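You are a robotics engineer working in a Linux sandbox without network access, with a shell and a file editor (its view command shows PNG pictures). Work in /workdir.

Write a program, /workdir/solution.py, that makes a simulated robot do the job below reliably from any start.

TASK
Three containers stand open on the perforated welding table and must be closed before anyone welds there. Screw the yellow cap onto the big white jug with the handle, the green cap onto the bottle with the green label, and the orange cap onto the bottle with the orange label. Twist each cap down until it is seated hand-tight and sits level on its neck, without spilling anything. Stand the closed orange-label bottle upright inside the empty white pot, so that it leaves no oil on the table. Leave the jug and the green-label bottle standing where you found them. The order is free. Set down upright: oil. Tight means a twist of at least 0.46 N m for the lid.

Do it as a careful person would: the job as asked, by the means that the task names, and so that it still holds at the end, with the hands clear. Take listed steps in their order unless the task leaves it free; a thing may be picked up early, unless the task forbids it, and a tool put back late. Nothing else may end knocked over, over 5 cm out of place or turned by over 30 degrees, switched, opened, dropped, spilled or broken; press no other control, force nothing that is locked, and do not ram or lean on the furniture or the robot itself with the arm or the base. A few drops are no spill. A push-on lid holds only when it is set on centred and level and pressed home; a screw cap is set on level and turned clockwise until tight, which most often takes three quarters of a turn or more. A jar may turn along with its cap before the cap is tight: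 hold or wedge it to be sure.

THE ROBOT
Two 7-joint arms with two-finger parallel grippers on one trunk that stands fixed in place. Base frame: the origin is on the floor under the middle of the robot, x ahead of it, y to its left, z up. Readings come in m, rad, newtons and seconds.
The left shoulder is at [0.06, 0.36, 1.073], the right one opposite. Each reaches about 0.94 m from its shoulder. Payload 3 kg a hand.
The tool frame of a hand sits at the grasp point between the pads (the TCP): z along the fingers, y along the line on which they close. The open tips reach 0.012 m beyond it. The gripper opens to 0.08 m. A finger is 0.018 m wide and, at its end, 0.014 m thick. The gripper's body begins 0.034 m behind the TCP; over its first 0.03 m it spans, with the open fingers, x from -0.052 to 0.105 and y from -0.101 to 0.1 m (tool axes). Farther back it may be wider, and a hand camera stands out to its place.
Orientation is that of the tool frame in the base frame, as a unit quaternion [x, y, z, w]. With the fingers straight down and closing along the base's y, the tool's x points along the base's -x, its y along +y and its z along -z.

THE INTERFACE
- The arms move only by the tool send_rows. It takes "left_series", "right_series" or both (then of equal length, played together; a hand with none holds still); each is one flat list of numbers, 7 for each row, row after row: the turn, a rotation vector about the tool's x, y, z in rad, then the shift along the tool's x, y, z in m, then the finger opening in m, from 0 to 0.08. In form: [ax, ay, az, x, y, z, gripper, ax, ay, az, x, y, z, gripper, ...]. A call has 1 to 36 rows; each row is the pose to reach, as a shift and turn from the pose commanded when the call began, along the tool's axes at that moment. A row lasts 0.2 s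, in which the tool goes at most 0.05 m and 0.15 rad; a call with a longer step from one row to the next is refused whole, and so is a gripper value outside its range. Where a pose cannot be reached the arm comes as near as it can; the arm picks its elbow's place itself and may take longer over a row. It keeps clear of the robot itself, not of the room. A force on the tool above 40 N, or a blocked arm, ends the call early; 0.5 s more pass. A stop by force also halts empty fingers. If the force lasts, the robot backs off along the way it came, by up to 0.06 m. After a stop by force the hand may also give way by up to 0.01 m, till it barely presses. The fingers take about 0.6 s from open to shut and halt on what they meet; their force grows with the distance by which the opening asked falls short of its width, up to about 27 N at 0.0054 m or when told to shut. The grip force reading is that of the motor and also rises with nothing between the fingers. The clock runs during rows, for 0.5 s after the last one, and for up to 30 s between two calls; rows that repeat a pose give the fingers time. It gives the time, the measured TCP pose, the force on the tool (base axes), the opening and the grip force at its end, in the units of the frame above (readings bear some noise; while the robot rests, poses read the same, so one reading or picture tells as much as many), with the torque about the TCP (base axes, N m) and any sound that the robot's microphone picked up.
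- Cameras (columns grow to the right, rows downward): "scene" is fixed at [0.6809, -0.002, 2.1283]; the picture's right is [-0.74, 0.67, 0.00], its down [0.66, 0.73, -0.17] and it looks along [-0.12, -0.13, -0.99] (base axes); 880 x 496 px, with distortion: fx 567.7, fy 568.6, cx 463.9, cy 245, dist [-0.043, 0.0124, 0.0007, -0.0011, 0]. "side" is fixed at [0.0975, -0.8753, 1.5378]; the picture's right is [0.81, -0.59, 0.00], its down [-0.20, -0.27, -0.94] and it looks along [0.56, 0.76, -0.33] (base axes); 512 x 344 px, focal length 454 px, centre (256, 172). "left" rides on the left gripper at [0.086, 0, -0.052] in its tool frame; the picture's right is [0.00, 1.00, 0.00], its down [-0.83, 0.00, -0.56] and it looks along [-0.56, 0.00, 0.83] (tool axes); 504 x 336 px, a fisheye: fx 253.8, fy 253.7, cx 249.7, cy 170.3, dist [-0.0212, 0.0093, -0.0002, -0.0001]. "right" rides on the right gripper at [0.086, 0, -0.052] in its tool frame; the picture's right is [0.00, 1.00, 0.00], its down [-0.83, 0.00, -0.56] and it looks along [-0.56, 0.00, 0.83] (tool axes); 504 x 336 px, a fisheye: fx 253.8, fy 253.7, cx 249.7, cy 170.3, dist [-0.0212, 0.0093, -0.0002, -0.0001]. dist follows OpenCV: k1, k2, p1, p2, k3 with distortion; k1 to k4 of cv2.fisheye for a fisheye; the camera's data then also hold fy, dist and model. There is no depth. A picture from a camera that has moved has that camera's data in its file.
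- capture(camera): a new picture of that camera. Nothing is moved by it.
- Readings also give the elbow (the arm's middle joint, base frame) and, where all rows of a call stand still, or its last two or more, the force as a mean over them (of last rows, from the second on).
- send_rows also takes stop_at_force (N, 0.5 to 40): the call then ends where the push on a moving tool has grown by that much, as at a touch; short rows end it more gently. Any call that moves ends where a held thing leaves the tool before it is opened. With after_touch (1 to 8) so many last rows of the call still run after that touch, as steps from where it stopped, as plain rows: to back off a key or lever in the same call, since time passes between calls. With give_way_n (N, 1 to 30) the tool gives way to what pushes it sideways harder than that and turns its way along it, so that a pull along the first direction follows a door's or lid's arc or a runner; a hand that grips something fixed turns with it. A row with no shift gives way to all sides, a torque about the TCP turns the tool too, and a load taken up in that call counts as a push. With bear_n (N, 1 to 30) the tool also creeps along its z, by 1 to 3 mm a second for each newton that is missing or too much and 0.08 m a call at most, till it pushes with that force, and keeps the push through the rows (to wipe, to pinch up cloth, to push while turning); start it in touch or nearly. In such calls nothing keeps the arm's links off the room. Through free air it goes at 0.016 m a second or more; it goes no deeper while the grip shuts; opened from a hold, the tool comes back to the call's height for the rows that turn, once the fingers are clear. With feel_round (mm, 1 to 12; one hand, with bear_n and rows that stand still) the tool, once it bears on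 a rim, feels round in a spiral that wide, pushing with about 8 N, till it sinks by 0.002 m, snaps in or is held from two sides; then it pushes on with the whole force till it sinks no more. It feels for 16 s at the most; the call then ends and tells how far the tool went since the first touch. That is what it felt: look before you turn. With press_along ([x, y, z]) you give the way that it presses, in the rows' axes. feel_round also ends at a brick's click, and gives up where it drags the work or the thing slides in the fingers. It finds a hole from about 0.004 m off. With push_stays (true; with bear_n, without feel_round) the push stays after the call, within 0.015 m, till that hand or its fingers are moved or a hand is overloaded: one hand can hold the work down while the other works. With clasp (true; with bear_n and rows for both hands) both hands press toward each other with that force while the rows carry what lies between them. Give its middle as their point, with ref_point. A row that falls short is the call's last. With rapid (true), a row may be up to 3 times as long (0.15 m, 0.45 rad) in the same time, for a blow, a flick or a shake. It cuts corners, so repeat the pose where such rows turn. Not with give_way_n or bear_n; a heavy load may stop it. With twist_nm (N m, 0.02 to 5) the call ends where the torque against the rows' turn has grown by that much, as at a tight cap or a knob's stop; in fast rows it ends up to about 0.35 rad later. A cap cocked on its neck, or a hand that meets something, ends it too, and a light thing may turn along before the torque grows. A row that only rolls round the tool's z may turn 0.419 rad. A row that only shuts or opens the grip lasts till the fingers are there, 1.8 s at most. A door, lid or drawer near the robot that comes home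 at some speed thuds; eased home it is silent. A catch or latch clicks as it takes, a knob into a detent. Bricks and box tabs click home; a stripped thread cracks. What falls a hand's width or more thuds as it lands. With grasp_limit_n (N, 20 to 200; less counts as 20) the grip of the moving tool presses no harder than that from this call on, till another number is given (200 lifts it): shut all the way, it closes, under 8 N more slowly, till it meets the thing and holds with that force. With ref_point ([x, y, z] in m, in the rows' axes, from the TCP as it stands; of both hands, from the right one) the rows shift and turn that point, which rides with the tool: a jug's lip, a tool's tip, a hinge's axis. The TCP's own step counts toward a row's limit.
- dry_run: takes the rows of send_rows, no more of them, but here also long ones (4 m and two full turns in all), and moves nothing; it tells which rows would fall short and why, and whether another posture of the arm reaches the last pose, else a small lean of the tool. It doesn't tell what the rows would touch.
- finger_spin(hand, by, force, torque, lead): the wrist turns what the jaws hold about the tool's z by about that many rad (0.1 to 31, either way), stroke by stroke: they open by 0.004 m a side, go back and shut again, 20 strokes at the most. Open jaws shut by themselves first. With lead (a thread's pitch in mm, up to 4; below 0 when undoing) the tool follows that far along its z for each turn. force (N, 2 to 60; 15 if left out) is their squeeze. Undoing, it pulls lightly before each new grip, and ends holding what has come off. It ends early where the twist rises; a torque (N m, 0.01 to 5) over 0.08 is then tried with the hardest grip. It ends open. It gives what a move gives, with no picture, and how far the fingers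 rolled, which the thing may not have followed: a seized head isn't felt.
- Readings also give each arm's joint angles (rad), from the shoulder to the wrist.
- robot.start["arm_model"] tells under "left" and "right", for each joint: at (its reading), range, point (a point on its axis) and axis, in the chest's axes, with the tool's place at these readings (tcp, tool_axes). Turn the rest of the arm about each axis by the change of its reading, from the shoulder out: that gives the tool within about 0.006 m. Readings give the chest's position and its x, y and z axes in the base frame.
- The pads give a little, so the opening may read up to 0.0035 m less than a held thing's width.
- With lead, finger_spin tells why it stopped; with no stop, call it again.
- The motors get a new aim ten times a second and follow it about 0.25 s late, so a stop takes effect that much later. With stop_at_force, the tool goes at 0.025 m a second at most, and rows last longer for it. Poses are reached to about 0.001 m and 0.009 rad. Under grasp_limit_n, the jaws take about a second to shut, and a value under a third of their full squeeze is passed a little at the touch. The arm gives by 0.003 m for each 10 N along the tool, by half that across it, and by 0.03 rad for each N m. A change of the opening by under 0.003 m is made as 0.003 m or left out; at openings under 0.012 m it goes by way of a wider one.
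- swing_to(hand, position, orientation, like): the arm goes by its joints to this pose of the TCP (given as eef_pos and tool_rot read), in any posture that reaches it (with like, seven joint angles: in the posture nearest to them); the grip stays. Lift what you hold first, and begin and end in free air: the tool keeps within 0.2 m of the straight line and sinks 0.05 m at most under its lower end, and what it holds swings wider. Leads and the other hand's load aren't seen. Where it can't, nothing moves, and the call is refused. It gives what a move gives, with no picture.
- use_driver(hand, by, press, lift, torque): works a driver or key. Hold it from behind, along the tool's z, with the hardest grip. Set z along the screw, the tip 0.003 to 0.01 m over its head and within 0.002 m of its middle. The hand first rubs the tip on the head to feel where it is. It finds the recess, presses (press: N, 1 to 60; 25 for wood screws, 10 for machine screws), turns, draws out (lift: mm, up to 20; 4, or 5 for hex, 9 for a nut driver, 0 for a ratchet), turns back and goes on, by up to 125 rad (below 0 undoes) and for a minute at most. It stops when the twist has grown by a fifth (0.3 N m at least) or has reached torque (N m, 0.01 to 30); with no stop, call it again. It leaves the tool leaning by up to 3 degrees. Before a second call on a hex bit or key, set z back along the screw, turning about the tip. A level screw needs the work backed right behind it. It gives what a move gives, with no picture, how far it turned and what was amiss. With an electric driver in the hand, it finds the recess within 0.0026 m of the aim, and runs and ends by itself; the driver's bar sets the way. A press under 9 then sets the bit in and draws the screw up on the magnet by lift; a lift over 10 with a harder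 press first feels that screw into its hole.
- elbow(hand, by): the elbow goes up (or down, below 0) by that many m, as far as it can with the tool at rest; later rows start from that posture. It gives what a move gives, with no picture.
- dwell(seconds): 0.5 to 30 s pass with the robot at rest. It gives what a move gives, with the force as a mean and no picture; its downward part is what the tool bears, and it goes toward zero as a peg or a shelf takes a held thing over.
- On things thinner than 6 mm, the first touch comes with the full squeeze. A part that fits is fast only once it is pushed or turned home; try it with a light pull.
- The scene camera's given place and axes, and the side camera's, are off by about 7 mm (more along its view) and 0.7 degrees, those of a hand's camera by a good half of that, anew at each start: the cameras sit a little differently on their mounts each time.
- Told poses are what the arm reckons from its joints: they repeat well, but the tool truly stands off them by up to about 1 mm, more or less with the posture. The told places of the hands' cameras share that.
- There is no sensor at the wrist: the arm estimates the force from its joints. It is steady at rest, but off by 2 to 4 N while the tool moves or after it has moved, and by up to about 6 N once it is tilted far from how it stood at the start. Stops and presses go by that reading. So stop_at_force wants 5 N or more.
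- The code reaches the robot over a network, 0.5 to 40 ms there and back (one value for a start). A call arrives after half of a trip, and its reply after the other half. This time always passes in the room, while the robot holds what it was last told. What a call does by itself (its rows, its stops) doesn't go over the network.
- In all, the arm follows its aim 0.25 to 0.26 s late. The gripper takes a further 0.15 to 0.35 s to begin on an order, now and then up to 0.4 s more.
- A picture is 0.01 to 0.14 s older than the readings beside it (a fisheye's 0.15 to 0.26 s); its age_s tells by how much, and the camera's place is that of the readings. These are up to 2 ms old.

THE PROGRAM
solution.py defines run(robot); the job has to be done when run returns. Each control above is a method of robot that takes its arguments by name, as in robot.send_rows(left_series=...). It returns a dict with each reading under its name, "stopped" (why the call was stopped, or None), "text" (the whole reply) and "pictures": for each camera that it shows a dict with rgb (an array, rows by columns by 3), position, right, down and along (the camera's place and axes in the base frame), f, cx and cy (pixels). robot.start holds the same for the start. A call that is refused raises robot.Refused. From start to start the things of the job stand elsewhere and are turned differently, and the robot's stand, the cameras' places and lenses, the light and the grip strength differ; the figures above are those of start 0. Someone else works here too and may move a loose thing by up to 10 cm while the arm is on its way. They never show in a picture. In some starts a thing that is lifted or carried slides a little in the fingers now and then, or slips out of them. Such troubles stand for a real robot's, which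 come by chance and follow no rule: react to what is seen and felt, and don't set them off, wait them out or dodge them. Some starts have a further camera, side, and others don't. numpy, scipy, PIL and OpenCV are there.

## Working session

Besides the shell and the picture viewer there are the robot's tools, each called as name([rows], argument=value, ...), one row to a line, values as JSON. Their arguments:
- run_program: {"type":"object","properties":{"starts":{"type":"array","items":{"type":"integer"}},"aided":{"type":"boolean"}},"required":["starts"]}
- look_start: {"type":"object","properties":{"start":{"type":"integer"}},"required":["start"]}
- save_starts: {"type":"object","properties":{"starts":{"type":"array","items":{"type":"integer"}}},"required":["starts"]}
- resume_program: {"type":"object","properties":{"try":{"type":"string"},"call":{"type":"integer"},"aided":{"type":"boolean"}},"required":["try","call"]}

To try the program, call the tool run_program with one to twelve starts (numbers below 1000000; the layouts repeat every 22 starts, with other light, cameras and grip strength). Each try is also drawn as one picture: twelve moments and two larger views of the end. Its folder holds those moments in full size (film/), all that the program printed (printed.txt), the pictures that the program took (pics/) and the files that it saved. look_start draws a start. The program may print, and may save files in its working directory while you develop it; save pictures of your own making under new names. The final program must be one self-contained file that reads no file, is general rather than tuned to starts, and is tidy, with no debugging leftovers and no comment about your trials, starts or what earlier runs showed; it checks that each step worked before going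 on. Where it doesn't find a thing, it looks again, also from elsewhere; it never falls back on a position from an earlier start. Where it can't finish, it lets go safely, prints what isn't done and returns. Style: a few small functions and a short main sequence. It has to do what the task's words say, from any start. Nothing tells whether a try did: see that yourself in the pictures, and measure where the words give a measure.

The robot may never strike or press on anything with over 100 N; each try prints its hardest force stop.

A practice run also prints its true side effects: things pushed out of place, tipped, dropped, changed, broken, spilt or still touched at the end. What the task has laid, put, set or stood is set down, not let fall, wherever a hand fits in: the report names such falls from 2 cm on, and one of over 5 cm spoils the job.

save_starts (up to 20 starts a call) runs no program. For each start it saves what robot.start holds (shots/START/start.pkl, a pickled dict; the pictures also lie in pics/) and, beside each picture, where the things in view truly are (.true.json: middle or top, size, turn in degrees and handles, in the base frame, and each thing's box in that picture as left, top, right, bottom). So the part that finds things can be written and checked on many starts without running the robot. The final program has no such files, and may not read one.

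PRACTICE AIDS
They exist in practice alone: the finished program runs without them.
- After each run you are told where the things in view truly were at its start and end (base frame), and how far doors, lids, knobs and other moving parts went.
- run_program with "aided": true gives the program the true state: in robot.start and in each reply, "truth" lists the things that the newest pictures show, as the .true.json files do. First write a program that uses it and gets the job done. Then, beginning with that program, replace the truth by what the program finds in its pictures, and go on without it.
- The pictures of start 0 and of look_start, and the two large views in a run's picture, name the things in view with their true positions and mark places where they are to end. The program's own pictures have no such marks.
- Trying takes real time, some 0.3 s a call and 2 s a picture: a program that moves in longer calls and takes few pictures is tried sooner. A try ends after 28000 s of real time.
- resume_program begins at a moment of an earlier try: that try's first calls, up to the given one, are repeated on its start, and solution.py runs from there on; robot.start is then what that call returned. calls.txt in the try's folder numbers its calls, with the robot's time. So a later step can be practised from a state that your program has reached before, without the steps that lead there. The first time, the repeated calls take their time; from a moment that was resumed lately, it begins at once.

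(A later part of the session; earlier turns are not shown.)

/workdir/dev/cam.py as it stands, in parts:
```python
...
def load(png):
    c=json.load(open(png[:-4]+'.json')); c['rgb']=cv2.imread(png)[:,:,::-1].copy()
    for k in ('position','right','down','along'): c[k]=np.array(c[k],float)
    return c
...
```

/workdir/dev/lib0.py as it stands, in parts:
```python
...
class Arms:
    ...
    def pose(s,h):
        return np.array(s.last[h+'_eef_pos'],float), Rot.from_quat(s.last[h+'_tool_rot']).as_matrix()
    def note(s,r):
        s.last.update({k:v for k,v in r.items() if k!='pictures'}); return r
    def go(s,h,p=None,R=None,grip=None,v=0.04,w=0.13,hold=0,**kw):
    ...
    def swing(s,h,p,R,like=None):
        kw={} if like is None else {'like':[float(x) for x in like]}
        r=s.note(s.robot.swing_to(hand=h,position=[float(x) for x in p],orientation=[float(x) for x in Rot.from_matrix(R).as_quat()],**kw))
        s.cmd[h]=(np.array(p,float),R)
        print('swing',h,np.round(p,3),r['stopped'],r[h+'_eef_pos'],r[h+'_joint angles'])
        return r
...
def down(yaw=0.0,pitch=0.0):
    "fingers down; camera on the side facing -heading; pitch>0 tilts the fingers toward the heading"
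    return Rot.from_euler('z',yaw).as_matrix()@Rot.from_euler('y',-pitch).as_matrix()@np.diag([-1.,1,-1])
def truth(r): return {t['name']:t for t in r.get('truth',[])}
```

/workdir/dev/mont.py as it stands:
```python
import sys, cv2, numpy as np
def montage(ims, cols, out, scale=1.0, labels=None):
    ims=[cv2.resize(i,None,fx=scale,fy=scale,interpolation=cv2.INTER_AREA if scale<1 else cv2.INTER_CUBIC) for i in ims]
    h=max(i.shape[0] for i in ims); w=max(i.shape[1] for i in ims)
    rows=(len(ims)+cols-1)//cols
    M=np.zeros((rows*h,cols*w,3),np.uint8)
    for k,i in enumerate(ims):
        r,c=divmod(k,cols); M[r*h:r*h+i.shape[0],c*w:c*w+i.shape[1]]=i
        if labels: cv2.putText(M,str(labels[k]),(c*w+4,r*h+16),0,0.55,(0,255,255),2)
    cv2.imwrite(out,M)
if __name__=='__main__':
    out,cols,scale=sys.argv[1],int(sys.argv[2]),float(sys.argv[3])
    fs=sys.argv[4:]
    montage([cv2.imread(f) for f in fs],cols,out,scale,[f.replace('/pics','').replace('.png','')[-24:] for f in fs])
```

run_program(starts=[0], aided=true)

```text
start 0: the program ran to its end; ended at 64 s after 38 calls; force stops 0; side effects: jug with cap/cap is still touched; picture: runs/007_start0/film.png
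truly, at the start (base frame, m): grease remover jug middle [0.629, -0.417, 1.074], turned 46.0 degrees; coolant concentrate bottle middle [0.649, -0.023, 1.039], turned -102.0 degrees; gear oil bottle middle [0.766, -0.036, 1.029], turned -153.0 degrees; drip pot top [0.667, 0.196, 0.944], turned -113.0 degrees; lid middle [0.55, 0.0, 0.948], turned -90.0 degrees
truly, at the end (base frame, m): grease remover jug middle [0.629, -0.417, 1.074], turned 36.0 degrees; coolant concentrate bottle middle [0.649, -0.023, 1.039], turned -102.0 degrees; gear oil bottle middle [0.766, -0.036, 1.029], turned -153.0 degrees; drip pot top [0.667, 0.196, 0.944], turned -113.0 degrees; lid middle [0.629, -0.417, 1.201], turned 86.0 degrees; steel wire brush middle [0.804, -0.483, 0.959], turned -82.0 degrees; steel plate middle [0.846, -0.228, 0.944], turned -86.0 degrees; hand file middle [0.928, -0.454, 0.949], turned -87.0 degrees; lid middle [0.55, -0.12, 0.948], turned -90.0 degrees; lid middle [0.55, 0.0, 0.948], turned -90.0 degrees; soapstone marker middle [0.865, -0.688, 0.942], turned -80.0 degrees
 -0.417, 1.203], -90.0, 0)]
go right [ 0.6299 -0.417   1.2119] err [ 0.  -0.7 -0.8] 0.0100 stop= F=[1.4, -0.9, 7.2] T=[-0.16, -0.09, 0.34] w=0.0467
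0.25 turned 1.2934236264368688 0.888
    turn [('grea', [0.63, -0.417, 1.074], 46.0, 0), ('lid', [0.63, -0.417, 1.202], -163.0, 0)]
go right [ 0.6299 -0.4177  1.2111] err [-0.6  0.  -0.7] 0.1206 stop= F=[-0.4, -3.2, 8.8] T=[-0.04, 0.39, 0.29] w=0.0467
0.25 turned 1.1796389554352427 2.066
    turn [('grea', [0.63, -0.417, 1.074], 46.0, 0), ('lid', [0.63, -0.417, 1.201], 129.0, 0)]
go right [ 0.6293 -0.4177  1.2104] err [0. 0. 0.] 1.3000 stop= F=[-0.4, -3.3, 8.8] T=[-0.05, 0.38, 0.28] w=0.0467
0.25 turned 0.0 2.066
    turn [('grea', [0.63, -0.417, 1.074], 46.0, 0), ('lid', [0.63, -0.417, 1.201], 129.0, 0)]
go right [ 0.6293 -0.4177  1.2104] err [-0.1  0.2  0. ] 0.0071 stop= F=[0.7, -3.5, 7.1] T=[-0.05, 0.17, 0.3] w=0.0467
0.3 turned 0.15304433089553252 2.087
    turn [('grea', [0.63, -0.417, 1.074], 46.0, 0), ('lid', [0.63, -0.417, 1.201], 121.0, 0)]
go right [ 0.6292 -0.4175  1.2104] err [0.1 0.  0. ] 0.0046 stop= F=[-1.8, -1.7, 6.0] T=[0.07, 0.0, 0.5] w=0.0467
0.4 turned 0.1482486378292032 2.093
    turn [('grea', [0.63, -0.417, 1.074], 46.0, 0), ('lid', [0.63, -0.417, 1.201], 112.0, 0)]
go right [ 0.6293 -0.4175  1.2104] err [ 0.   0.  -0.1] 0.0065 stop= F=[-2.4, -0.7, 8.0] T=[0.06, 0.06, 0.33] w=0.0467
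0.5 turned 0.15446550795983766 2.094
    turn [('grea', [0.63, -0.417, 1.074], 46.0, 0), ('lid', [0.63, -0.417, 1.201], 104.0, 0)]
go right [ 0.6293 -0.4175  1.2103] err [-0.3  0.8  0.2] 0.0084 stop= F=[-0.1, -0.2, 8.4] T=[0.02, 0.19, 0.38] w=0.0467
0.6 turned 0.14171856739493288 2.091
    turn [('grea', [0.629, -0.416, 1.074], 43.0, 0), ('lid', [0.629, -0.416, 1.201], 96.0, 0)]
go right [ 0.629  -0.4167  1.2105] err [ 0.1 -0.4 -0.1] 0.0065 stop= F=[0.3, -3.0, 5.5] T=[-0.03, 0.12, 0.32] w=0.0467
0.7 turned 0.15560637906451372 2.093
    turn [('grea', [0.629, -0.417, 1.074], 37.0, 0), ('lid', [0.629, -0.417, 1.201], 87.0, 0)]
go right [ 0.6291 -0.4171  1.2104] err [-0.4  0.1 -0.1] 0.1339 stop= F=[0.6, 1.2, 9.6] T=[0.22, 0.01, 0.25] w=0.0464
0.8 turned 0.01611962590334626 2.077
    turn [('grea', [0.629, -0.417, 1.074], 36.0, 0), ('lid', [0.629, -0.417, 1.201], 86.0, 0)]
go right [ 0.6287 -0.417   1.2103] err [0. 0. 0.] 0.1480 stop= F=[0.3, -2.7, 11.7] T=[0.27, 0.03, 0.34] w=0.0464
0.9 turned 0.00198653305952945 2.077
    turn [('grea', [0.629, -0.417, 1.074], 36.0, 0), ('lid', [0.629, -0.417, 1.201], 86.0, 0)]
```

```bash
cd /workdir; cut -c1-200 runs/007_start0/printed.txt | head -30
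```

```text
go right [ 0.629 -0.417  1.29 ] err [ 0.6 -0.1  0. ] 0.0041 stop= F=[-0.1, 1.1, -1.5] T=[-0.21, -0.01, 0.15] w=0.0799
go right [ 0.629 -0.417  1.29 ] err [ 0.2  0.4 -0.4] 0.0046 stop= F=[0.8, -0.3, -0.5] T=[0.01, 0.0, 0.38] w=0.0799
go right [ 0.629 -0.417  1.29 ] err [ 0.1  0.4 -0.4] 0.0063 stop= F=[0.3, 0.3, -0.5] T=[-0.06, -0.1, 0.28] w=0.0799
go right [ 0.54 -0.24  1.3 ] err [ 0.4 -0.3 -0.1] 0.0030 stop= F=[-0.1, -0.8, -1.1] T=[0.0, 0.01, 0.21] w=0.0699
go right [ 0.54 -0.24  0.99] err [ 0.4  0.1 -0.1] 0.0041 stop= F=[-0.8, -0.8, 0.4] T=[0.24, -0.01, 0.23] w=0.0699
go right [ 0.54 -0.24  0.96] err [0.3 0.4 0. ] 0.0041 stop= F=[-0.4, -0.3, -0.5] T=[-0.32, 0.01, 0.28] w=0.0699
go right [ 0.54 -0.24  0.96] err [ 0.2  0.3 -0.1] 0.0041 stop= F=[-0.3, -0.3, -0.5] T=[-0.32, 0.02, 0.28] w=0.0467
go right [ 0.54 -0.24  1.26] err [-0.1  0.2  0.4] 0.0041 stop= F=[-0.6, -0.3, -0.4] T=[-0.07, -0.02, 0.33] w=0.0467
go right [ 0.629 -0.417  1.26 ] err [0.9 0.4 0.2] 0.0058 stop= F=[-0.8, 0.0, -1.5] T=[-0.1, 0.09, 0.34] w=0.0467
    above [('grea', [0.629, -0.417, 1.074], 46.0, 0), ('lid', [0.63, -0.417, 1.251], -16.0, 1)]
go right [ 0.629 -0.417  1.19 ] err [ 0.7  0.  22.5] 0.0062 stop=stopped in row 19 (right hand): the force on the tool changed by as mu F=[1.0, 1.2, -1.5] T=[-0.01, -0.02, 0.36] w=0.0467
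    touch [('grea', [0.63, -0.417, 1.074], 46.0, 0), ('lid', [0.63, -0.417, 1.203], -15.0, 0)]
go right [ 0.6297 -0.417   1.2125] err [ 0.2  0.  -0.6] 0.0117 stop= F=[1.6, -1.8, 9.0] T=[-0.04, 0.25, 0.26] w=0.0467
0.25 turned 1.305666144329613 -0.407
    turn [('grea', [0.63, -0.417, 1.074], 46.0, 0), ('lid', [0.629, -0.417, 1.203], -90.0, 0)]
go right [ 0.6299 -0.417   1.2119] err [ 0.  -0.7 -0.8] 0.0100 stop= F=[1.4, -0.9, 7.2] T=[-0.16, -0.09, 0.34] w=0.0467
0.25 turned 1.2934236264368688 0.888
    turn [('grea', [0.63, -0.417, 1.074], 46.0, 0), ('lid', [0.63, -0.417, 1.202], -163.0, 0)]
go right [ 0.6299 -0.4177  1.2111] err [-0.6  0.  -0.7] 0.1206 stop= F=[-0.4, -3.2, 8.8] T=[-0.04, 0.39, 0.29] w=0.0467
0.25 turned 1.1796389554352427 2.066
    turn [('grea', [0.63, -0.417, 1.074], 46.0, 0), ('lid', [0.63, -0.417, 1.201], 129.0, 0)]
go right [ 0.6293 -0.4177  1.2104] err [0. 0. 0.] 1.3000 stop= F=[-0.4, -3.3, 8.8] T=[-0.05, 0.38, 0.28] w=0.0467
0.25 turned 0.0 2.066
    turn [('grea', [0.63, -0.417, 1.074], 46.0, 0), ('lid', [0.63, -0.417, 1.201], 129.0, 0)]
go right [ 0.6293 -0.4177  1.2104] err [-0.1  0.2  0. ] 0.0071 stop= F=[0.7, -3.5, 7.1] T=[-0.05, 0.17, 0.3] w=0.0467
0.3 turned 0.15304433089553252 2.087
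    turn [('grea', [0.63, -0.417, 1.074], 46.0, 0), ('lid', [0.63, -0.417, 1.201], 121.0, 0)]
go right [ 0.6292 -0.4175  1.2104] err [0.1 0.  0. ] 0.0046 stop= F=[-1.8, -1.7, 6.0] T=[0.07, 0.0, 0.5] w=0.0467
0.4 turned 0.1482486378292032 2.093
    turn [('grea', [0.63, -0.417, 1.074], 46.0, 0), ('lid', [0.63, -0.417, 1.201], 112.0, 0)]
```

```bash
cd /workdir; cat > dev/e6.py <<'E'
def show(A,tag,names=('lid','grease remover jug'),cam='right'):
    r=A.robot.capture(camera=cam)
    print('   ',tag,[(t['name'][:4],t.get('centre'),t['yaw'],t.get('tilt')) for t in r.get('truth',[]) if t['name'] in names and t.get('centre',[0,0,0])[2]>1.0])
def run(robot):
    A=Arms(robot)
    h='right'
    N=np.array([0.629,-0.417,0])
    A.go(h,grip=0.06)
    A.go(h,A.cmd[h][0]+[0,0,0.04]); A.cmd[h]=A.pose(h)
    for bear,tw in ((0,0.2),(0,0.3),(0,0.4),(0,0.5),(15,0.5),(15,0.6),(15,0.7),(28,0.6),(28,0.7),(28,0.8),(28,1.0)):
        A.cmd[h]=A.pose(h)
        A.go(h,N+[0,0,1.24],down(0.5))
        A.go(h,N+[0,0,1.21],down(0.5),v=0.01)
        A.go(h,grip=0.0)
        p,R=A.cmd[h]
        A.go(h,p-[0,0,bear*0.0003]); p,R=A.cmd[h]=(p-[0,0,bear*0.0003],R)
        r=A.go(h,p,R@Rot.from_rotvec([0,0,0.25]).as_matrix(),w=0.015,twist_nm=tw)
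        print('TEST',bear,tw,'turned',round(Rot.from_matrix(R.T@A.pose(h)[1]).as_rotvec()[2],3),(r['stopped'] or '')[:50],r['right_contact_force'],r['right_wrist_torque'],r['right_eef_pos'], r['text'].split('chest axes')[1][70:])
        show(A,'TEST')
        A.cmd[h]=A.pose(h)
        A.go(h,p+[0,0,bear*0.0003])
        A.go(h,grip=0.06)
E
cat dev/lib0.py dev/e6.py > solution.py; sed -n 22,32p runs/007_start0/calls.txt | tr '\n' ';'
```

```text
22 50.5 s capture;23 51.3 s send_rows;24 51.3 s capture;25 53.5 s send_rows;26 53.5 s capture;27 56.0 s send_rows;28 56.1 s capture;29 58.2 s send_rows;30 58.3 s capture;31 60.4 s send_rows;32 60.4 s capture;
```

resume_program(try="runs/007_start0", call=30, aided=true)

```text
start 0: the program ran to its end; ended at 189 s after 90 calls; force stops 3, the hardest at 48 N; side effects: none; picture: runs/008_start0/film.png
truly, at the start (base frame, m): grease remover jug middle [0.629, -0.417, 1.074], turned 46.0 degrees; coolant concentrate bottle middle [0.649, -0.023, 1.039], turned -102.0 degrees; gear oil bottle middle [0.766, -0.036, 1.029], turned -153.0 degrees; drip pot top [0.667, 0.196, 0.944], turned -113.0 degrees; lid middle [0.55, 0.0, 0.948], turned -90.0 degrees
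truly, at the end (base frame, m): grease remover jug middle [0.622, -0.379, 1.074], turned -1.0 degrees; coolant concentrate bottle middle [0.649, -0.023, 1.039], turned -102.0 degrees; gear oil bottle middle [0.766, -0.036, 1.029], turned -153.0 degrees; drip pot top [0.667, 0.196, 0.944], turned -113.0 degrees; lid middle [0.622, -0.379, 1.201], turned 42.0 degrees; steel wire brush middle [0.804, -0.483, 0.959], turned -82.0 degrees; steel plate middle [0.846, -0.228, 0.944], turned -86.0 degrees; hand file middle [0.928, -0.454, 0.949], turned -87.0 degrees; lid middle [0.55, -0.12, 0.948], turned -90.0 degrees; lid middle [0.55, 0.0, 0.948], turned -90.0 degrees
.074], -2.0, 0), ('lid', [0.63, -0.395, 1.201], 41.0, 0)]
go right [ 0.6285 -0.4201  1.2229] err [-0.1  1.6  0.9] 0.0020 stop= F=[-4.6, 1.6, 6.5] T=[0.0, 0.05, 0.34] w=0.0
go right [ 0.6285 -0.4201  1.2229] err [-0.2  1.6  1. ] 0.0000 stop= F=[-0.6, 0.2, -1.5] T=[0.02, 0.03, 0.34] w=0.0602
go right [ 0.629 -0.417  1.24 ] err [ 0.1 -1.  -2.8] 0.0042 stop= F=[0.0, -0.9, -1.2] T=[0.06, -0.02, 0.23] w=0.0602
go right [ 0.629 -0.417  1.21 ] err [ 0.4 -0.5 12.5] 0.0305 stop= F=[3.2, -1.9, 31.9] T=[0.89, 0.74, 0.35] w=0.0597
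go right [ 0.6294 -0.4175  1.2225] err [-1.4  2.8  1.8] 0.0165 stop=stopped in row 1 (right hand): the force on the tool passed its limit  F=[2.6, -1.9, 2.0] T=[-0.12, 0.03, 0.44] w=0.0
go right [ 0.628  -0.4147  1.2159] err [-0.1 -0.7  7.6] 0.0147 stop= F=[-0.4, -3.0, 20.4] T=[-0.1, -0.12, 0.33] w=0.0
go right [ 0.628  -0.4147  1.2159] err [-0.1 -0.6  7.6] 0.0163 stop= F=[1.3, -4.2, 19.8] T=[0.02, 0.06, 0.47] w=0.0
TEST 28 0.8 turned 0.244  [1.3, -4.2, 19.8] [0.02, 0.06, 0.47] [0.6279, -0.4153, 1.2235] ops so far: 2, the hardest at 46 N
    TEST [('grea', [0.626, -0.393, 1.074], 4.0, 0), ('lid', [0.626, -0.393, 1.201], 46.0, 0)]
go right [ 0.628  -0.4147  1.2243] err [-0.1 -0.6 -0.8] 0.0000 stop= F=[-0.8, -5.5, 18.1] T=[-0.01, 0.07, 0.46] w=0.0
go right [ 0.628  -0.4147  1.2243] err [ 0.3 -0.5 -0.8] 0.0028 stop= F=[-0.1, -0.5, -1.4] T=[0.03, 0.08, 0.32] w=0.0602
go right [ 0.629 -0.417  1.24 ] err [-0.3  2.7 -8.2] 0.0117 stop= F=[0.3, -1.4, -1.7] T=[0.26, 0.1, 0.2] w=0.0602
go right [ 0.629 -0.417  1.21 ] err [-0.2  1.2 12.5] 0.0268 stop= F=[2.5, 1.3, 27.0] T=[0.71, 0.69, 0.15] w=0.0602
go right [ 0.6288 -0.4158  1.2225] err [-0.8  0.9  3.2] 0.0059 stop=stopped in row 1 (right hand): the force on the tool passed its limit  F=[0.5, -0.4, -0.8] T=[-0.06, 0.27, 0.39] w=0.0
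go right [ 0.628  -0.4149  1.2173] err [-1.3 -0.5  6.4] 0.0093 stop= F=[-3.3, 1.0, 11.2] T=[0.17, 0.26, 0.19] w=0.0
go right [ 0.628  -0.4149  1.2173] err [-1.   0.   6.6] 0.0102 stop= F=[-4.6, 1.3, 12.3] T=[0.16, 0.07, 0.49] w=0.0
TEST 28 1.0 turned 0.244  [-4.6, 1.3, 12.3] [0.16, 0.07, 0.49] [0.627, -0.4149, 1.2239] ops so far: 3, the hardest at 48 N
    TEST [('grea', [0.625, -0.379, 1.076], -1.0, 2), ('lid', [0.627, -0.381, 1.202], 42.0, 2)]
go right [ 0.628  -0.4149  1.2257] err [-0.5 -0.4 -1.5] 0.0035 stop= F=[-4.4, 1.9, 9.6] T=[-0.2, 0.05, 0.49] w=0.0
go right [ 0.628  -0.4149  1.2257] err [-0.1 -0.7 -2. ] 0.0035 stop= F=[0.3, 0.5, -0.5] T=[-0.18, 0.18, 0.24] w=0.0597
```

```bash
cd /workdir; grep TEST runs/008_start0/printed.txt | cut -c1-260
```

```text
TEST 0 0.2 turned 0.024 stopped in row 3 (right hand): the torque grew by  [-0.4, -0.3, -0.6] [0.0, -0.04, 0.33] [0.6291, -0.4173, 1.2098]  (right hand): the torque grew by the amount asked; the commanded pose is now the measured one
    TEST [('grea', [0.63, -0.417, 1.074], 46.0, 0), ('lid', [0.63, -0.417, 1.201], 102.0, 0)]
TEST 0 0.3 turned 0.042 stopped in row 4 (right hand): the torque grew by  [1.2, -0.6, -1.2] [-0.04, -0.01, 0.39] [0.6288, -0.4177, 1.2099] n row 4 (right hand): the torque grew by the amount asked; the commanded pose is now the measured one
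    TEST [('grea', [0.629, -0.417, 1.074], 44.0, 0), ('lid', [0.629, -0.417, 1.201], 100.0, 0)]
TEST 0 0.4 turned 0.158 stopped in row 13 (right hand): the torque grew by [-1.3, -0.6, -0.5] [0.07, -0.02, 0.21] [0.6286, -0.4174, 1.21] 3 (right hand): the torque grew by the amount asked; the commanded pose is now the measured one
    TEST [('grea', [0.628, -0.417, 1.074], 40.0, 0), ('lid', [0.628, -0.417, 1.201], 91.0, 0)]
TEST 0 0.5 turned 0.247  [2.5, -0.4, 0.0] [0.02, 0.0, 0.27] [0.6292, -0.417, 1.2105] 
    TEST [('grea', [0.629, -0.417, 1.074], 27.0, 0), ('lid', [0.629, -0.417, 1.201], 76.0, 0)]
TEST 15 0.5 turned 0.243  [0.7, 0.0, 8.1] [0.36, 0.15, 0.24] [0.6284, -0.417, 1.2098] 
    TEST [('grea', [0.628, -0.417, 1.074], 18.0, 0), ('lid', [0.628, -0.417, 1.201], 63.0, 0)]
TEST 15 0.6 turned 0.207 stopped in row 16 (right hand): the torque grew by [-1.3, 0.3, 0.7] [0.02, 0.09, 0.19] [0.6285, -0.4165, 1.2106] 6 (right hand): the torque grew by the amount asked; the commanded pose is now the measured one
    TEST [('grea', [0.628, -0.416, 1.074], 9.0, 0), ('lid', [0.628, -0.416, 1.201], 52.0, 0)]
TEST 15 0.7 turned 0.245  [-0.1, -0.6, 7.4] [-0.33, -0.07, 0.66] [0.6305, -0.4182, 1.2087] 
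    TEST [('grea', [0.629, -0.418, 1.074], -5.0, 0), ('lid', [0.629, -0.418, 1.201], 38.0, 0)]
TEST 28 0.6 turned 0.239  [-1.9, 4.2, 17.4] [-0.04, 0.1, 0.61] [0.627, -0.412, 1.2069] 
    TEST [('grea', [0.625, -0.412, 1.074], -19.0, 0), ('lid', [0.625, -0.412, 1.201], 24.0, 0)]
TEST 28 0.7 turned 0.244  [-3.7, -1.5, 3.9] [-0.04, 0.04, 0.38] [0.6284, -0.4185, 1.2238] ops so far: 1, the hardest at 46 N
    TEST [('grea', [0.63, -0.395, 1.074], -2.0, 0), ('lid', [0.63, -0.395, 1.201], 41.0, 0)]
TEST 28 0.8 turned 0.244  [1.3, -4.2, 19.8] [0.02, 0.06, 0.47] [0.6279, -0.4153, 1.2235] ops so far: 2, the hardest at 46 N
    TEST [('grea', [0.626, -0.393, 1.074], 4.0, 0), ('lid', [0.626, -0.393, 1.201], 46.0, 0)]
TEST 28 1.0 turned 0.244  [-4.6, 1.3, 12.3] [0.16, 0.07, 0.49] [0.627, -0.4149, 1.2239] ops so far: 3, the hardest at 48 N
    TEST [('grea', [0.625, -0.379, 1.076], -1.0, 2), ('lid', [0.627, -0.381, 1.202], 42.0, 2)]
```

```bash
cd /workdir; cat > dev/kin2.py <<'E'
import numpy as np
from scipy.spatial.transform import Rotation as Rot
class Chain:
    def __init__(s, m, chest):
        s.at=np.array(m['at']); s.pt=np.array(m['point'])+chest; s.ax=np.array(m['axis']); s.ax/=np.linalg.norm(s.ax,axis=1)[:,None]
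        s.lo,s.hi=np.array(m['range']).T; s.tcp=np.array(m['tcp'])+chest; s.R=Rot.from_matrix(np.array(m['tool_axes']).T).as_matrix()
    def fk(s,q):
        n=len(q); R=np.tile(np.eye(3),(n,1,1)); t=np.zeros((n,3)); P=[];A=[]
        for i in range(7):
            P.append(R@s.pt[i]+t); A.append(R@s.ax[i])
            R=R@Rot.from_rotvec((q[:,i,None]-s.at[i])*s.ax[i]).as_matrix(); t=P[-1]-R@s.pt[i]
        return R@s.tcp+t,R@s.R,np.stack(P,1),np.stack(A,1)
    def ik(s,p,R,q,it=40,margin=0.1):
        q=np.array(q,float)
        for _ in range(it):
            pc,Rc,P,A=s.fk(q)
            e=np.concatenate([p-pc,0.3*Rot.from_matrix(R@Rc.transpose(0,2,1)).as_rotvec()],1)
            J=np.concatenate([np.cross(A,pc[:,None]-P),0.3*A],2)
            d=(J@np.linalg.solve(J.transpose(0,2,1)@J+2e-4*np.eye(6),e[...,None]))[...,0]
            q=np.clip(q+d/np.maximum(1,np.abs(d).max(1)/0.4)[:,None],s.lo+margin,s.hi-margin)
        return q,np.linalg.norm(e,axis=1)
E
cat > dev/t1.py <<'E'
import sys; sys.path.insert(0,'dev')
from kin2 import *; from lib0 import down
import pickle,time
d=pickle.load(open('shots/4/start.pkl','rb'))
C=Chain(d['arm_model']['right'],np.array(d['chest position']))
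rng=np.random.default_rng(0)
np.set_printoptions(precision=2,suppress=True,linewidth=200)
for B in ([0.584,0.218,1.08],[0.646,0.143,1.08],[0.65,-0.1,1.06]):
  for hd in (30,60,90,120):
    R=down(np.radians(hd),np.radians(80))
    q0=rng.uniform(C.lo,C.hi,(200,7))*0.7
    t=time.time(); q,e=C.ik(np.array(B),R,q0); ok=e<1e-3
    p,_,P,A=C.fk(q[ok])
    if ok.any():
        k=np.argsort(-P[:,4,2]-P[:,3,2])[0]
        print(B,hd,ok.sum(),round(time.time()-t,2),'q',q[ok][k],'elbow',P[k,3],'wrist',P[k,4])
    else: print(B,hd,'none')
E
python3 dev/t1.py
```

```text
[0.584, 0.218, 1.08] 30 48 0.04 q [ 1.47  0.6  -0.76  1.6  -2.42  0.28 -3.39] elbow [ 0.14 -0.14  1.3 ] wrist [0.43 0.1  1.2 ]
[0.584, 0.218, 1.08] 60 35 0.04 q [ 0.64  0.47  0.22  1.63  2.61  0.38 -2.78] elbow [ 0.22 -0.22  1.32] wrist [0.46 0.07 1.2 ]
[0.584, 0.218, 1.08] 90 85 0.05 q [ 0.68  0.51  0.02  1.64  1.83  0.89 -2.19] elbow [ 0.23 -0.22  1.31] wrist [0.51 0.02 1.17]
[0.584, 0.218, 1.08] 120 86 0.04 q [ 0.6   0.78 -0.03  1.23  1.45  1.45 -1.99] elbow [ 0.29 -0.2   1.24] wrist [0.61 0.01 1.15]
[0.646, 0.143, 1.08] 30 43 0.04 q [ 0.71  0.44 -0.    1.68 -2.67  0.41 -3.55] elbow [ 0.22 -0.22  1.32] wrist [0.5  0.02 1.2 ]
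[0.646, 0.143, 1.08] 60 70 0.04 q [ 0.41  0.46  0.33  1.69  2.35  0.45 -2.61] elbow [ 0.24 -0.25  1.32] wrist [0.51 0.   1.19]
[0.646, 0.143, 1.08] 90 95 0.04 q [ 0.49  0.53  0.06  1.62  1.7   1.01 -2.15] elbow [ 0.26 -0.25  1.3 ] wrist [ 0.57 -0.05  1.16]
[0.646, 0.143, 1.08] 120 71 0.05 q [ 0.46  0.86 -0.04  1.1   1.4   1.59 -1.97] elbow [ 0.32 -0.23  1.22] wrist [ 0.67 -0.07  1.15]
[0.65, -0.1, 1.06] 30 none
[0.65, -0.1, 1.06] 60 138 0.04 q [-0.11  0.17  0.39  2.19  2.04  0.85 -2.47] elbow [ 0.19 -0.34  1.37] wrist [ 0.51 -0.24  1.16]
[0.65, -0.1, 1.06] 90 117 0.04 q [ 0.12  0.34  0.01  1.95  1.52  1.36 -2.27] elbow [ 0.24 -0.34  1.34] wrist [ 0.58 -0.29  1.15]
[0.65, -0.1, 1.06] 120 108 0.04 q [ 0.16  0.65 -0.1   1.46  1.23  1.87 -2.21] elbow [ 0.32 -0.33  1.27] wrist [ 0.69 -0.3   1.15]
```

```bash
cd /workdir; cat > dev/e7.py <<'E'
def show(A,tag,names=('lid','coolant concentrate bottle'),cam='left'):
    r=A.robot.capture(camera=cam)
    L=[t for t in r.get('truth',[]) if t['name'] in names and t.get('centre',[0,0,0])[2]>1.0]
    print('   ',tag,[(t['name'][:4],t.get('centre'),t['yaw'],t.get('tilt')) for t in L], 'rel',(L[-1]['yaw']-L[0]['yaw'])%360 if len(L)==2 else None)
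    return r
def run(robot):
    A=Arms(robot)
    h='left'; B=np.array([0.584,0.218,0.94])
    A.go(h,[0.55,0.1,1.25],down(0)); r=robot.capture(camera=h)
    lids=sorted([t['centre'] for t in r['truth'] if t['name']=='lid'],key=lambda c:-c[1]); print(lids)
    c=np.array(lids[0])
    A.go(h,[c[0],c[1],1.25],down(-1.57+0.2),grip=0.055)
    A.go(h,[c[0],c[1],0.98],stop_at_force=8)
    A.go(h,[c[0],c[1],0.955],v=0.01,stop_at_force=8)
    A.go(h,grip=0)
    A.go(h,[c[0],c[1],1.25]); A.go(h,[0.45,0.4,1.35],down(0))
    R=down(np.radians(90),np.radians(80)); back=np.array([0,-0.006,0])
    A.swing('right',B+back+[0,0,0.36],R,like=[0.68,0.51,0.02,1.64,1.83,0.89,-2.19])
    A.go('right',B+back+[0,0,0.2],R)
    for z in (0.16,0.15,0.145,0.14,0.135,0.13,0.125,0.14):
        A.go('right',B+back+[0,0,z],R,grip=0.08,v=0.01,stop_at_force=8)
        r=A.go('right',grip=0,hold=3); print('TEST width',z,r['right_gripper_width'],r['right_contact_force'],r['right_eef_pos'],r['right_joint angles']); 
        if z in (0.15,0.13): show(A,'TEST',cam='right')
        if z==0.14 and A.__dict__.get('seen'): break
        if z==0.14: A.seen=True
        A.go('right',grip=0.08)
    show(A,'TEST held',cam='right')
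    A.go(h,B+[0,0,0.26],down(0.5)); show(A,'TEST above')
    A.go(h,B+[0,0,0.22],down(0.5))
    A.go(h,B+[0,0,0.2015],v=0.003); show(A,'TEST on'); robot.capture(camera='right'); robot.capture(camera='side')
    p,R=A.cmd[h]
    r=A.go(h,p-[0,0,0.002],R@Rot.from_rotvec([0,0,2.0]).as_matrix(),w=0.2,twist_nm=0.25);show(A,'TEST')
    A.go(h,grip=0.05); A.go(h,p,R,w=0.4); A.go(h,grip=0)
    r=A.go(h,p-[0,0,0.002],R@Rot.from_rotvec([0,0,2.6]).as_matrix(),w=0.1,twist_nm=0.25);show(A,'TEST')
    for tw in (0.3,0.4,0.5,0.6,0.7,0.8,0.9,1.0,1.2,1.5):
        A.go(h,grip=0.05); A.go(h,B+[0,0,0.2015],R,w=0.4); A.go(h,grip=0)
        p,R=A.cmd[h]
        r=A.go(h,p,R@Rot.from_rotvec([0,0,0.6]).as_matrix(),w=0.02,twist_nm=tw)
        print('TEST',tw,'turned',round(Rot.from_matrix(R.T@A.pose(h)[1]).as_rotvec()[2],3),(r['stopped'] or '')[:50],r['left_contact_force'],r['left_wrist_torque'],r['right_wrist_torque'],r['right_contact_force'], r['text'].split('chest axes')[1][170:])
        show(A,'TEST')
    robot.capture(camera='right')
E
cat dev/lib0.py dev/e7.py > solution.py
```

```text
(no output)
```

run_program(starts=[1], aided=true)

```text
start 1: the program crashed; ended at 95 s after 57 calls; force stops 0; side effects: concentrate is still touched; picture: runs/009_start1/film.png
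truly, at the start (base frame, m): grease remover jug middle [0.681, -0.285, 1.074], turned 16.0 degrees; coolant concentrate bottle middle [0.584, 0.218, 1.039], turned 167.0 degrees; gear oil bottle middle [0.732, -0.076, 1.029], turned 69.0 degrees; drip pot top [0.73, 0.286, 0.944], turned -8.0 degrees
truly, at the end (base frame, m): grease remover jug middle [0.681, -0.285, 1.074], turned 16.0 degrees; coolant concentrate bottle middle [0.585, 0.218, 1.039], turned 164.0 degrees; gear oil bottle middle [0.732, -0.076, 1.029], turned 69.0 degrees; drip pot top [0.73, 0.286, 0.944], turned -8.0 degrees; lid middle [0.585, 0.218, 1.134], turned 87.0 degrees; drip pot middle [0.73, 0.286, 0.975], turned -8.0 degrees; lid middle [0.65, -0.02, 0.948], turned -90.0 degrees; lid middle [0.64, -0.14, 0.951], turned -90.0 degrees; tacked weld coupon middle [0.966, 0.102, 0.943], turned -90.0 degrees; tig torch middle [0.984, 0.346, 0.952], turned -90.0 degrees
', [0.584, 0.22, 1.039], 166.0, 0), ('lid', [0.584, 0.217, 1.146], 25.0, 1)] rel 219.0
go left [0.5842 0.2172 1.1553] err [ 0.2  2.1 -8.3] 0.0113 stop= F=[-0.3, 4.7, 15.9] T=[-0.15, 0.39, 0.19] w=0.0364
    TEST [('cool', [0.584, 0.219, 1.039], 165.0, 0), ('lid', [0.584, 0.219, 1.136], -90.0, 0)] rel 105.0
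go left [0.5844 0.2193 1.147 ] err [-0.3 -0.2  0.1] 0.0025 stop= F=[0.1, 0.6, 0.0] T=[-0.03, 0.18, 0.13] w=0.0504
go left [0.5842 0.2172 1.1573] err [-1.  -1.3 -7.6] 0.0104 stop= F=[1.7, 1.7, -1.2] T=[-0.17, 0.33, 0.03] w=0.0504
go left [0.5832 0.2159 1.1497] err [0.2 1.3 0.6] 0.0066 stop= F=[-1.7, 4.8, 0.7] T=[-0.16, 0.27, 0.14] w=0.0364
go left [0.5842 0.2172 1.1553] err [ 1.4  2.6 -6.6] 0.0044 stop= F=[5.0, 4.6, -10.9] T=[-0.12, 0.17, 0.16] w=0.0364
    TEST [('cool', [0.584, 0.218, 1.039], 165.0, 0), ('lid', [0.584, 0.218, 1.135], 120.0, 0)] rel 315.0
go left [0.5856 0.2198 1.1487] err [-0.2  1.2 -0.1] 0.0028 stop= F=[0.9, 2.5, 1.4] T=[-0.2, 0.22, 0.15] w=0.0504
go left [0.584  0.218  1.1415] err [-0.6 -2.6  7.1] 0.0047 stop= F=[1.8, 2.1, 0.4] T=[-0.18, 0.38, 0.14] w=0.0504
go left [0.5834 0.2154 1.1486] err [-0.7  1.2  0.2] 0.0065 stop= F=[-0.5, 5.9, 2.0] T=[-0.21, 0.41, 0.16] w=0.0364
go left [0.5834 0.2154 1.1486] err [-0.7  2.7  0. ] 0.0066 stop= F=[0.5, 5.8, 0.5] T=[-0.1, 0.39, 0.18] w=0.0364
TEST 0.3 turned 0.601  [0.5, 5.8, 0.5] [-0.1, 0.39, 0.18] [0.23, 0.02, 0.0] [-0.3, -3.5, 11.2] 
    TEST [('cool', [0.585, 0.218, 1.039], 164.0, 0), ('lid', [0.585, 0.218, 1.134], 87.0, 0)] rel 283.0
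go left [0.5834 0.2154 1.1486] err [-1.7  3.3 -0.1] 0.0099 stop= F=[1.4, 1.5, -0.7] T=[-0.09, 0.31, 0.14] w=0.0504
Traceback (most recent call last):
  File "solution.py", line 81, in run
    A.go(h,grip=0.05); A.go(h,B+[0,0,0.2015],R,w=0.4); A.go(h,grip=0)
                       ~~~~^^^^^^^^^^^^^^^^^^^^^^^^^^
  File "solution.py", line 27, in go
    r=s.note(s.robot.send_rows(**{h+'_series':[float(x) for x in rows]},**kw))
             ~~~~~~~~~~~~~~~~~^^^^^^^^^^^^^^^^^^^^^^^^^^^^^^^^^^^^^^^^^^^^^^^
Refused: row 1 steps farther than a row can; nothing moved
```

```bash
cd /workdir; grep TEST runs/009_start1/printed.txt | cut -c1-230
```

```text
TEST width 0.16 0.05 [-4.0, 0.2, 6.7] [0.5829, 0.2124, 1.1053] [0.623, 0.468, 0.093, 1.655, 1.787, 0.862, -2.152]
TEST width 0.15 0.0648 [-0.4, 2.2, 3.8] [0.584, 0.2121, 1.0893] [0.616, 0.49, 0.098, 1.655, 1.803, 0.869, -2.185]
    TEST [('cool', [0.584, 0.22, 1.039], 166.0, 0), ('lid', [0.449, 0.4, 1.339], -4.0, 0)] rel 190.0
TEST width 0.145 0.0689 [-1.7, 1.2, 4.2] [0.5843, 0.2113, 1.0847] [0.614, 0.496, 0.098, 1.656, 1.796, 0.869, -2.187]
TEST width 0.14 0.0749 [-1.6, 0.5, -1.0] [0.5848, 0.2122, 1.0759] [0.614, 0.51, 0.101, 1.653, 1.796, 0.867, -2.19]
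TEST width 0.135 0.0749 [-0.9, 0.2, -0.7] [0.5843, 0.2113, 1.075] [0.611, 0.506, 0.105, 1.662, 1.817, 0.864, -2.21]
TEST width 0.13 0.0749 [-1.1, 2.4, 0.4] [0.584, 0.2117, 1.07] [0.611, 0.513, 0.106, 1.663, 1.822, 0.866, -2.222]
    TEST [('cool', [0.584, 0.22, 1.039], 166.0, 0), ('lid', [0.449, 0.4, 1.339], -4.0, 0)] rel 190.0
TEST width 0.125 0.0749 [-1.1, 1.7, -0.3] [0.5841, 0.2116, 1.065] [0.609, 0.52, 0.106, 1.665, 1.827, 0.867, -2.232]
TEST width 0.14 0.0696 [-2.6, -0.5, 4.2] [0.5838, 0.2116, 1.0845] [0.607, 0.496, 0.108, 1.662, 1.815, 0.866, -2.208]
    TEST held [('cool', [0.584, 0.22, 1.039], 166.0, 0), ('lid', [0.449, 0.4, 1.339], -4.0, 0)] rel 190.0
    TEST above [('cool', [0.584, 0.22, 1.039], 166.0, 0), ('lid', [0.584, 0.218, 1.188], 25.0, 0)] rel 219.0
    TEST on [('cool', [0.584, 0.22, 1.039], 166.0, 0), ('lid', [0.584, 0.217, 1.146], 25.0, 1)] rel 219.0
    TEST [('cool', [0.584, 0.219, 1.039], 165.0, 0), ('lid', [0.584, 0.219, 1.136], -90.0, 0)] rel 105.0
    TEST [('cool', [0.584, 0.218, 1.039], 165.0, 0), ('lid', [0.584, 0.218, 1.135], 120.0, 0)] rel 315.0
TEST 0.3 turned 0.601  [0.5, 5.8, 0.5] [-0.1, 0.39, 0.18] [0.23, 0.02, 0.0] [-0.3, -3.5, 11.2] 
    TEST [('cool', [0.585, 0.218, 1.039], 164.0, 0), ('lid', [0.585, 0.218, 1.134], 87.0, 0)] rel 283.0
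```

```bash
cd /workdir; ls runs/009_start1/pics/*.png | xargs -n1 basename | tr '\n' ' '; ls runs/007_start0/pics/*.png | xargs -n1 basename | head -12 | tr '\n' ' '; python3 - <<'E'
import sys,glob; sys.path.insert(0,'dev')
from mont import montage
import cv2
a=sorted(glob.glob('runs/007_start0/pics/*right.png'))
b=sorted(glob.glob('runs/009_start1/pics/*.png'))
side=[f for f in b if 'side' in f][-1]; rr=[f for f in b if 'right' in f][-1]; ll=[f for f in b if 'left' in f][2]
fs=[a[1],a[2],a[5],side,rr,ll]
montage([cv2.imread(f) for f in fs],3,'dev/m1.png',1.2,[f[-14:] for f in fs])
E
```

```text
000_left.png 000_right.png 000_scene.png 000_side.png 002_left.png 020_right.png 036_right.png 044_right.png 047_left.png 050_left.png 051_right.png 052_side.png 055_left.png 062_left.png 069_left.png 000_left.png 000_right.png 000_scene.png 000_side.png 002_right.png 005_right.png 007_right.png 013_right.png 017_right.png 020_right.png 022_right.png 025_right.png xargs: basename: terminated by signal 13
```

View /workdir/dev/m1.png

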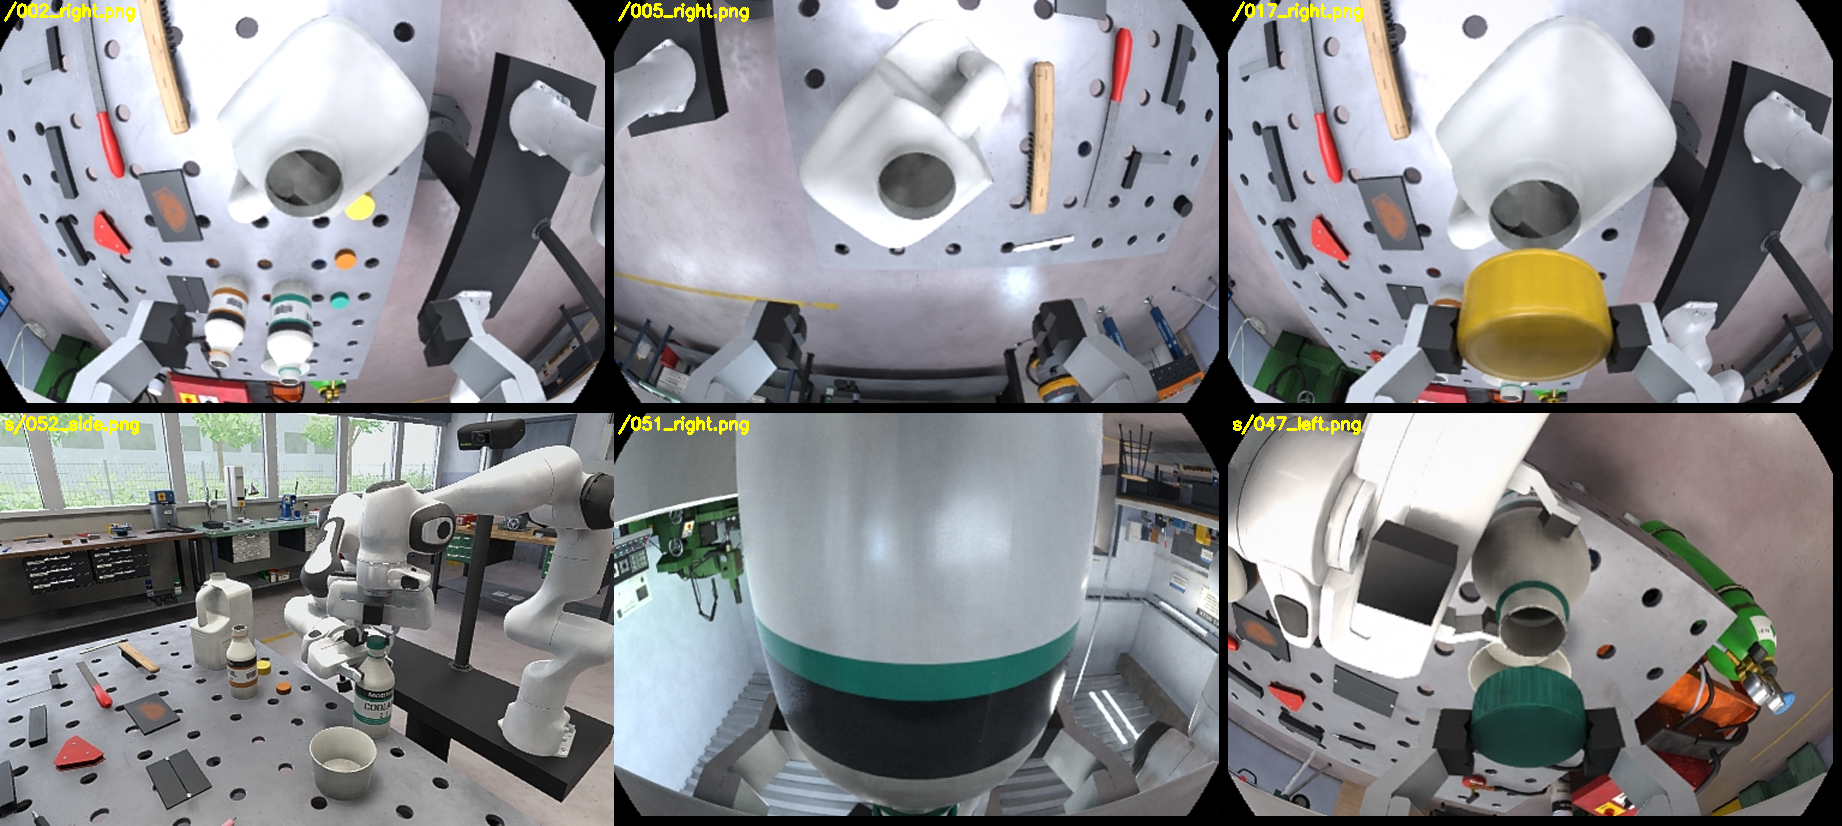

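```bash
cd /workdir; cat > dev/e8.py <<'E'
def run(robot):
    A=Arms(robot); log=[]
    T=truth(robot.start)
    HOME={'left':([0.36,0.33,1.40],down(-0.35,0.12)),'right':([0.36,-0.33,1.40],down(0.35,0.12))}
    def shot(h,tag):
        r=robot.capture(camera=h); A.note(r)
        log.append(dict(tag=tag,cam=h,pic=r['pictures'][h],truth=r.get('truth'),read={k:v for k,v in A.last.items() if k.startswith(h)}))
    for h in HOME: A.go(h,*HOME[h])
    for c in ('scene','left','right'): shot(c,'home')
    for h,s in (('left',1),('right',-1)):
        c=np.array([0.52,0.10*s-0.04,1.31])
        for yaw,pitch,dz in ((-1.4,0.0,0),(-1.4,-0.45,0.0),(0,0.0,0),(0,-0.3,0.0),(1.4,0.0,0),(1.4,-0.45,0.0)):
            A.go(h,c+[0,0,dz],down(yaw-0.4*s,pitch)); shot(h,'calib')
        A.go(h,c,down(0))
        for n,top in (('grease remover jug',1.208),('coolant concentrate bottle',1.138),('gear oil bottle',1.118),('drip pot',1.12)):
            p=np.array(T[n].get('centre',T[n].get('top')))
            if (p[1]>-0.03)!=(s>0): continue
            d=p[:2]-[0.06,0.36*s]; hd=np.arctan2(d[1],d[0]); far=np.linalg.norm(d)>0.68-(0.05 if top>1.2 else 0)
            p[2]=max(top+0.055,1.19)
            A.go(h,np.r_[c[:2],1.31],down(hd,0.45*far))
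            if top<1.2 and np.linalg.norm(p[:2]-T['grease remover jug']['centre'][:2])<0.25: p[2]=1.25
            A.go(h,p,down(hd,0.45*far),stop_at_force=None) if 0 else A.go(h,p,down(hd,0.45*far)); shot(h,n)
            A.go(h,np.r_[c[:2],1.31],down(hd,0.45*far))
        A.go(h,*HOME[h])
    pickle.dump(dict(log=log,start={k:v for k,v in robot.start.items() if k!='pictures'}),open('log.pkl','wb'))
E
cat dev/lib0.py dev/e8.py > solution.py; sed -i 's/^def go/def go/' solution.py
```

```text
(no output)
```

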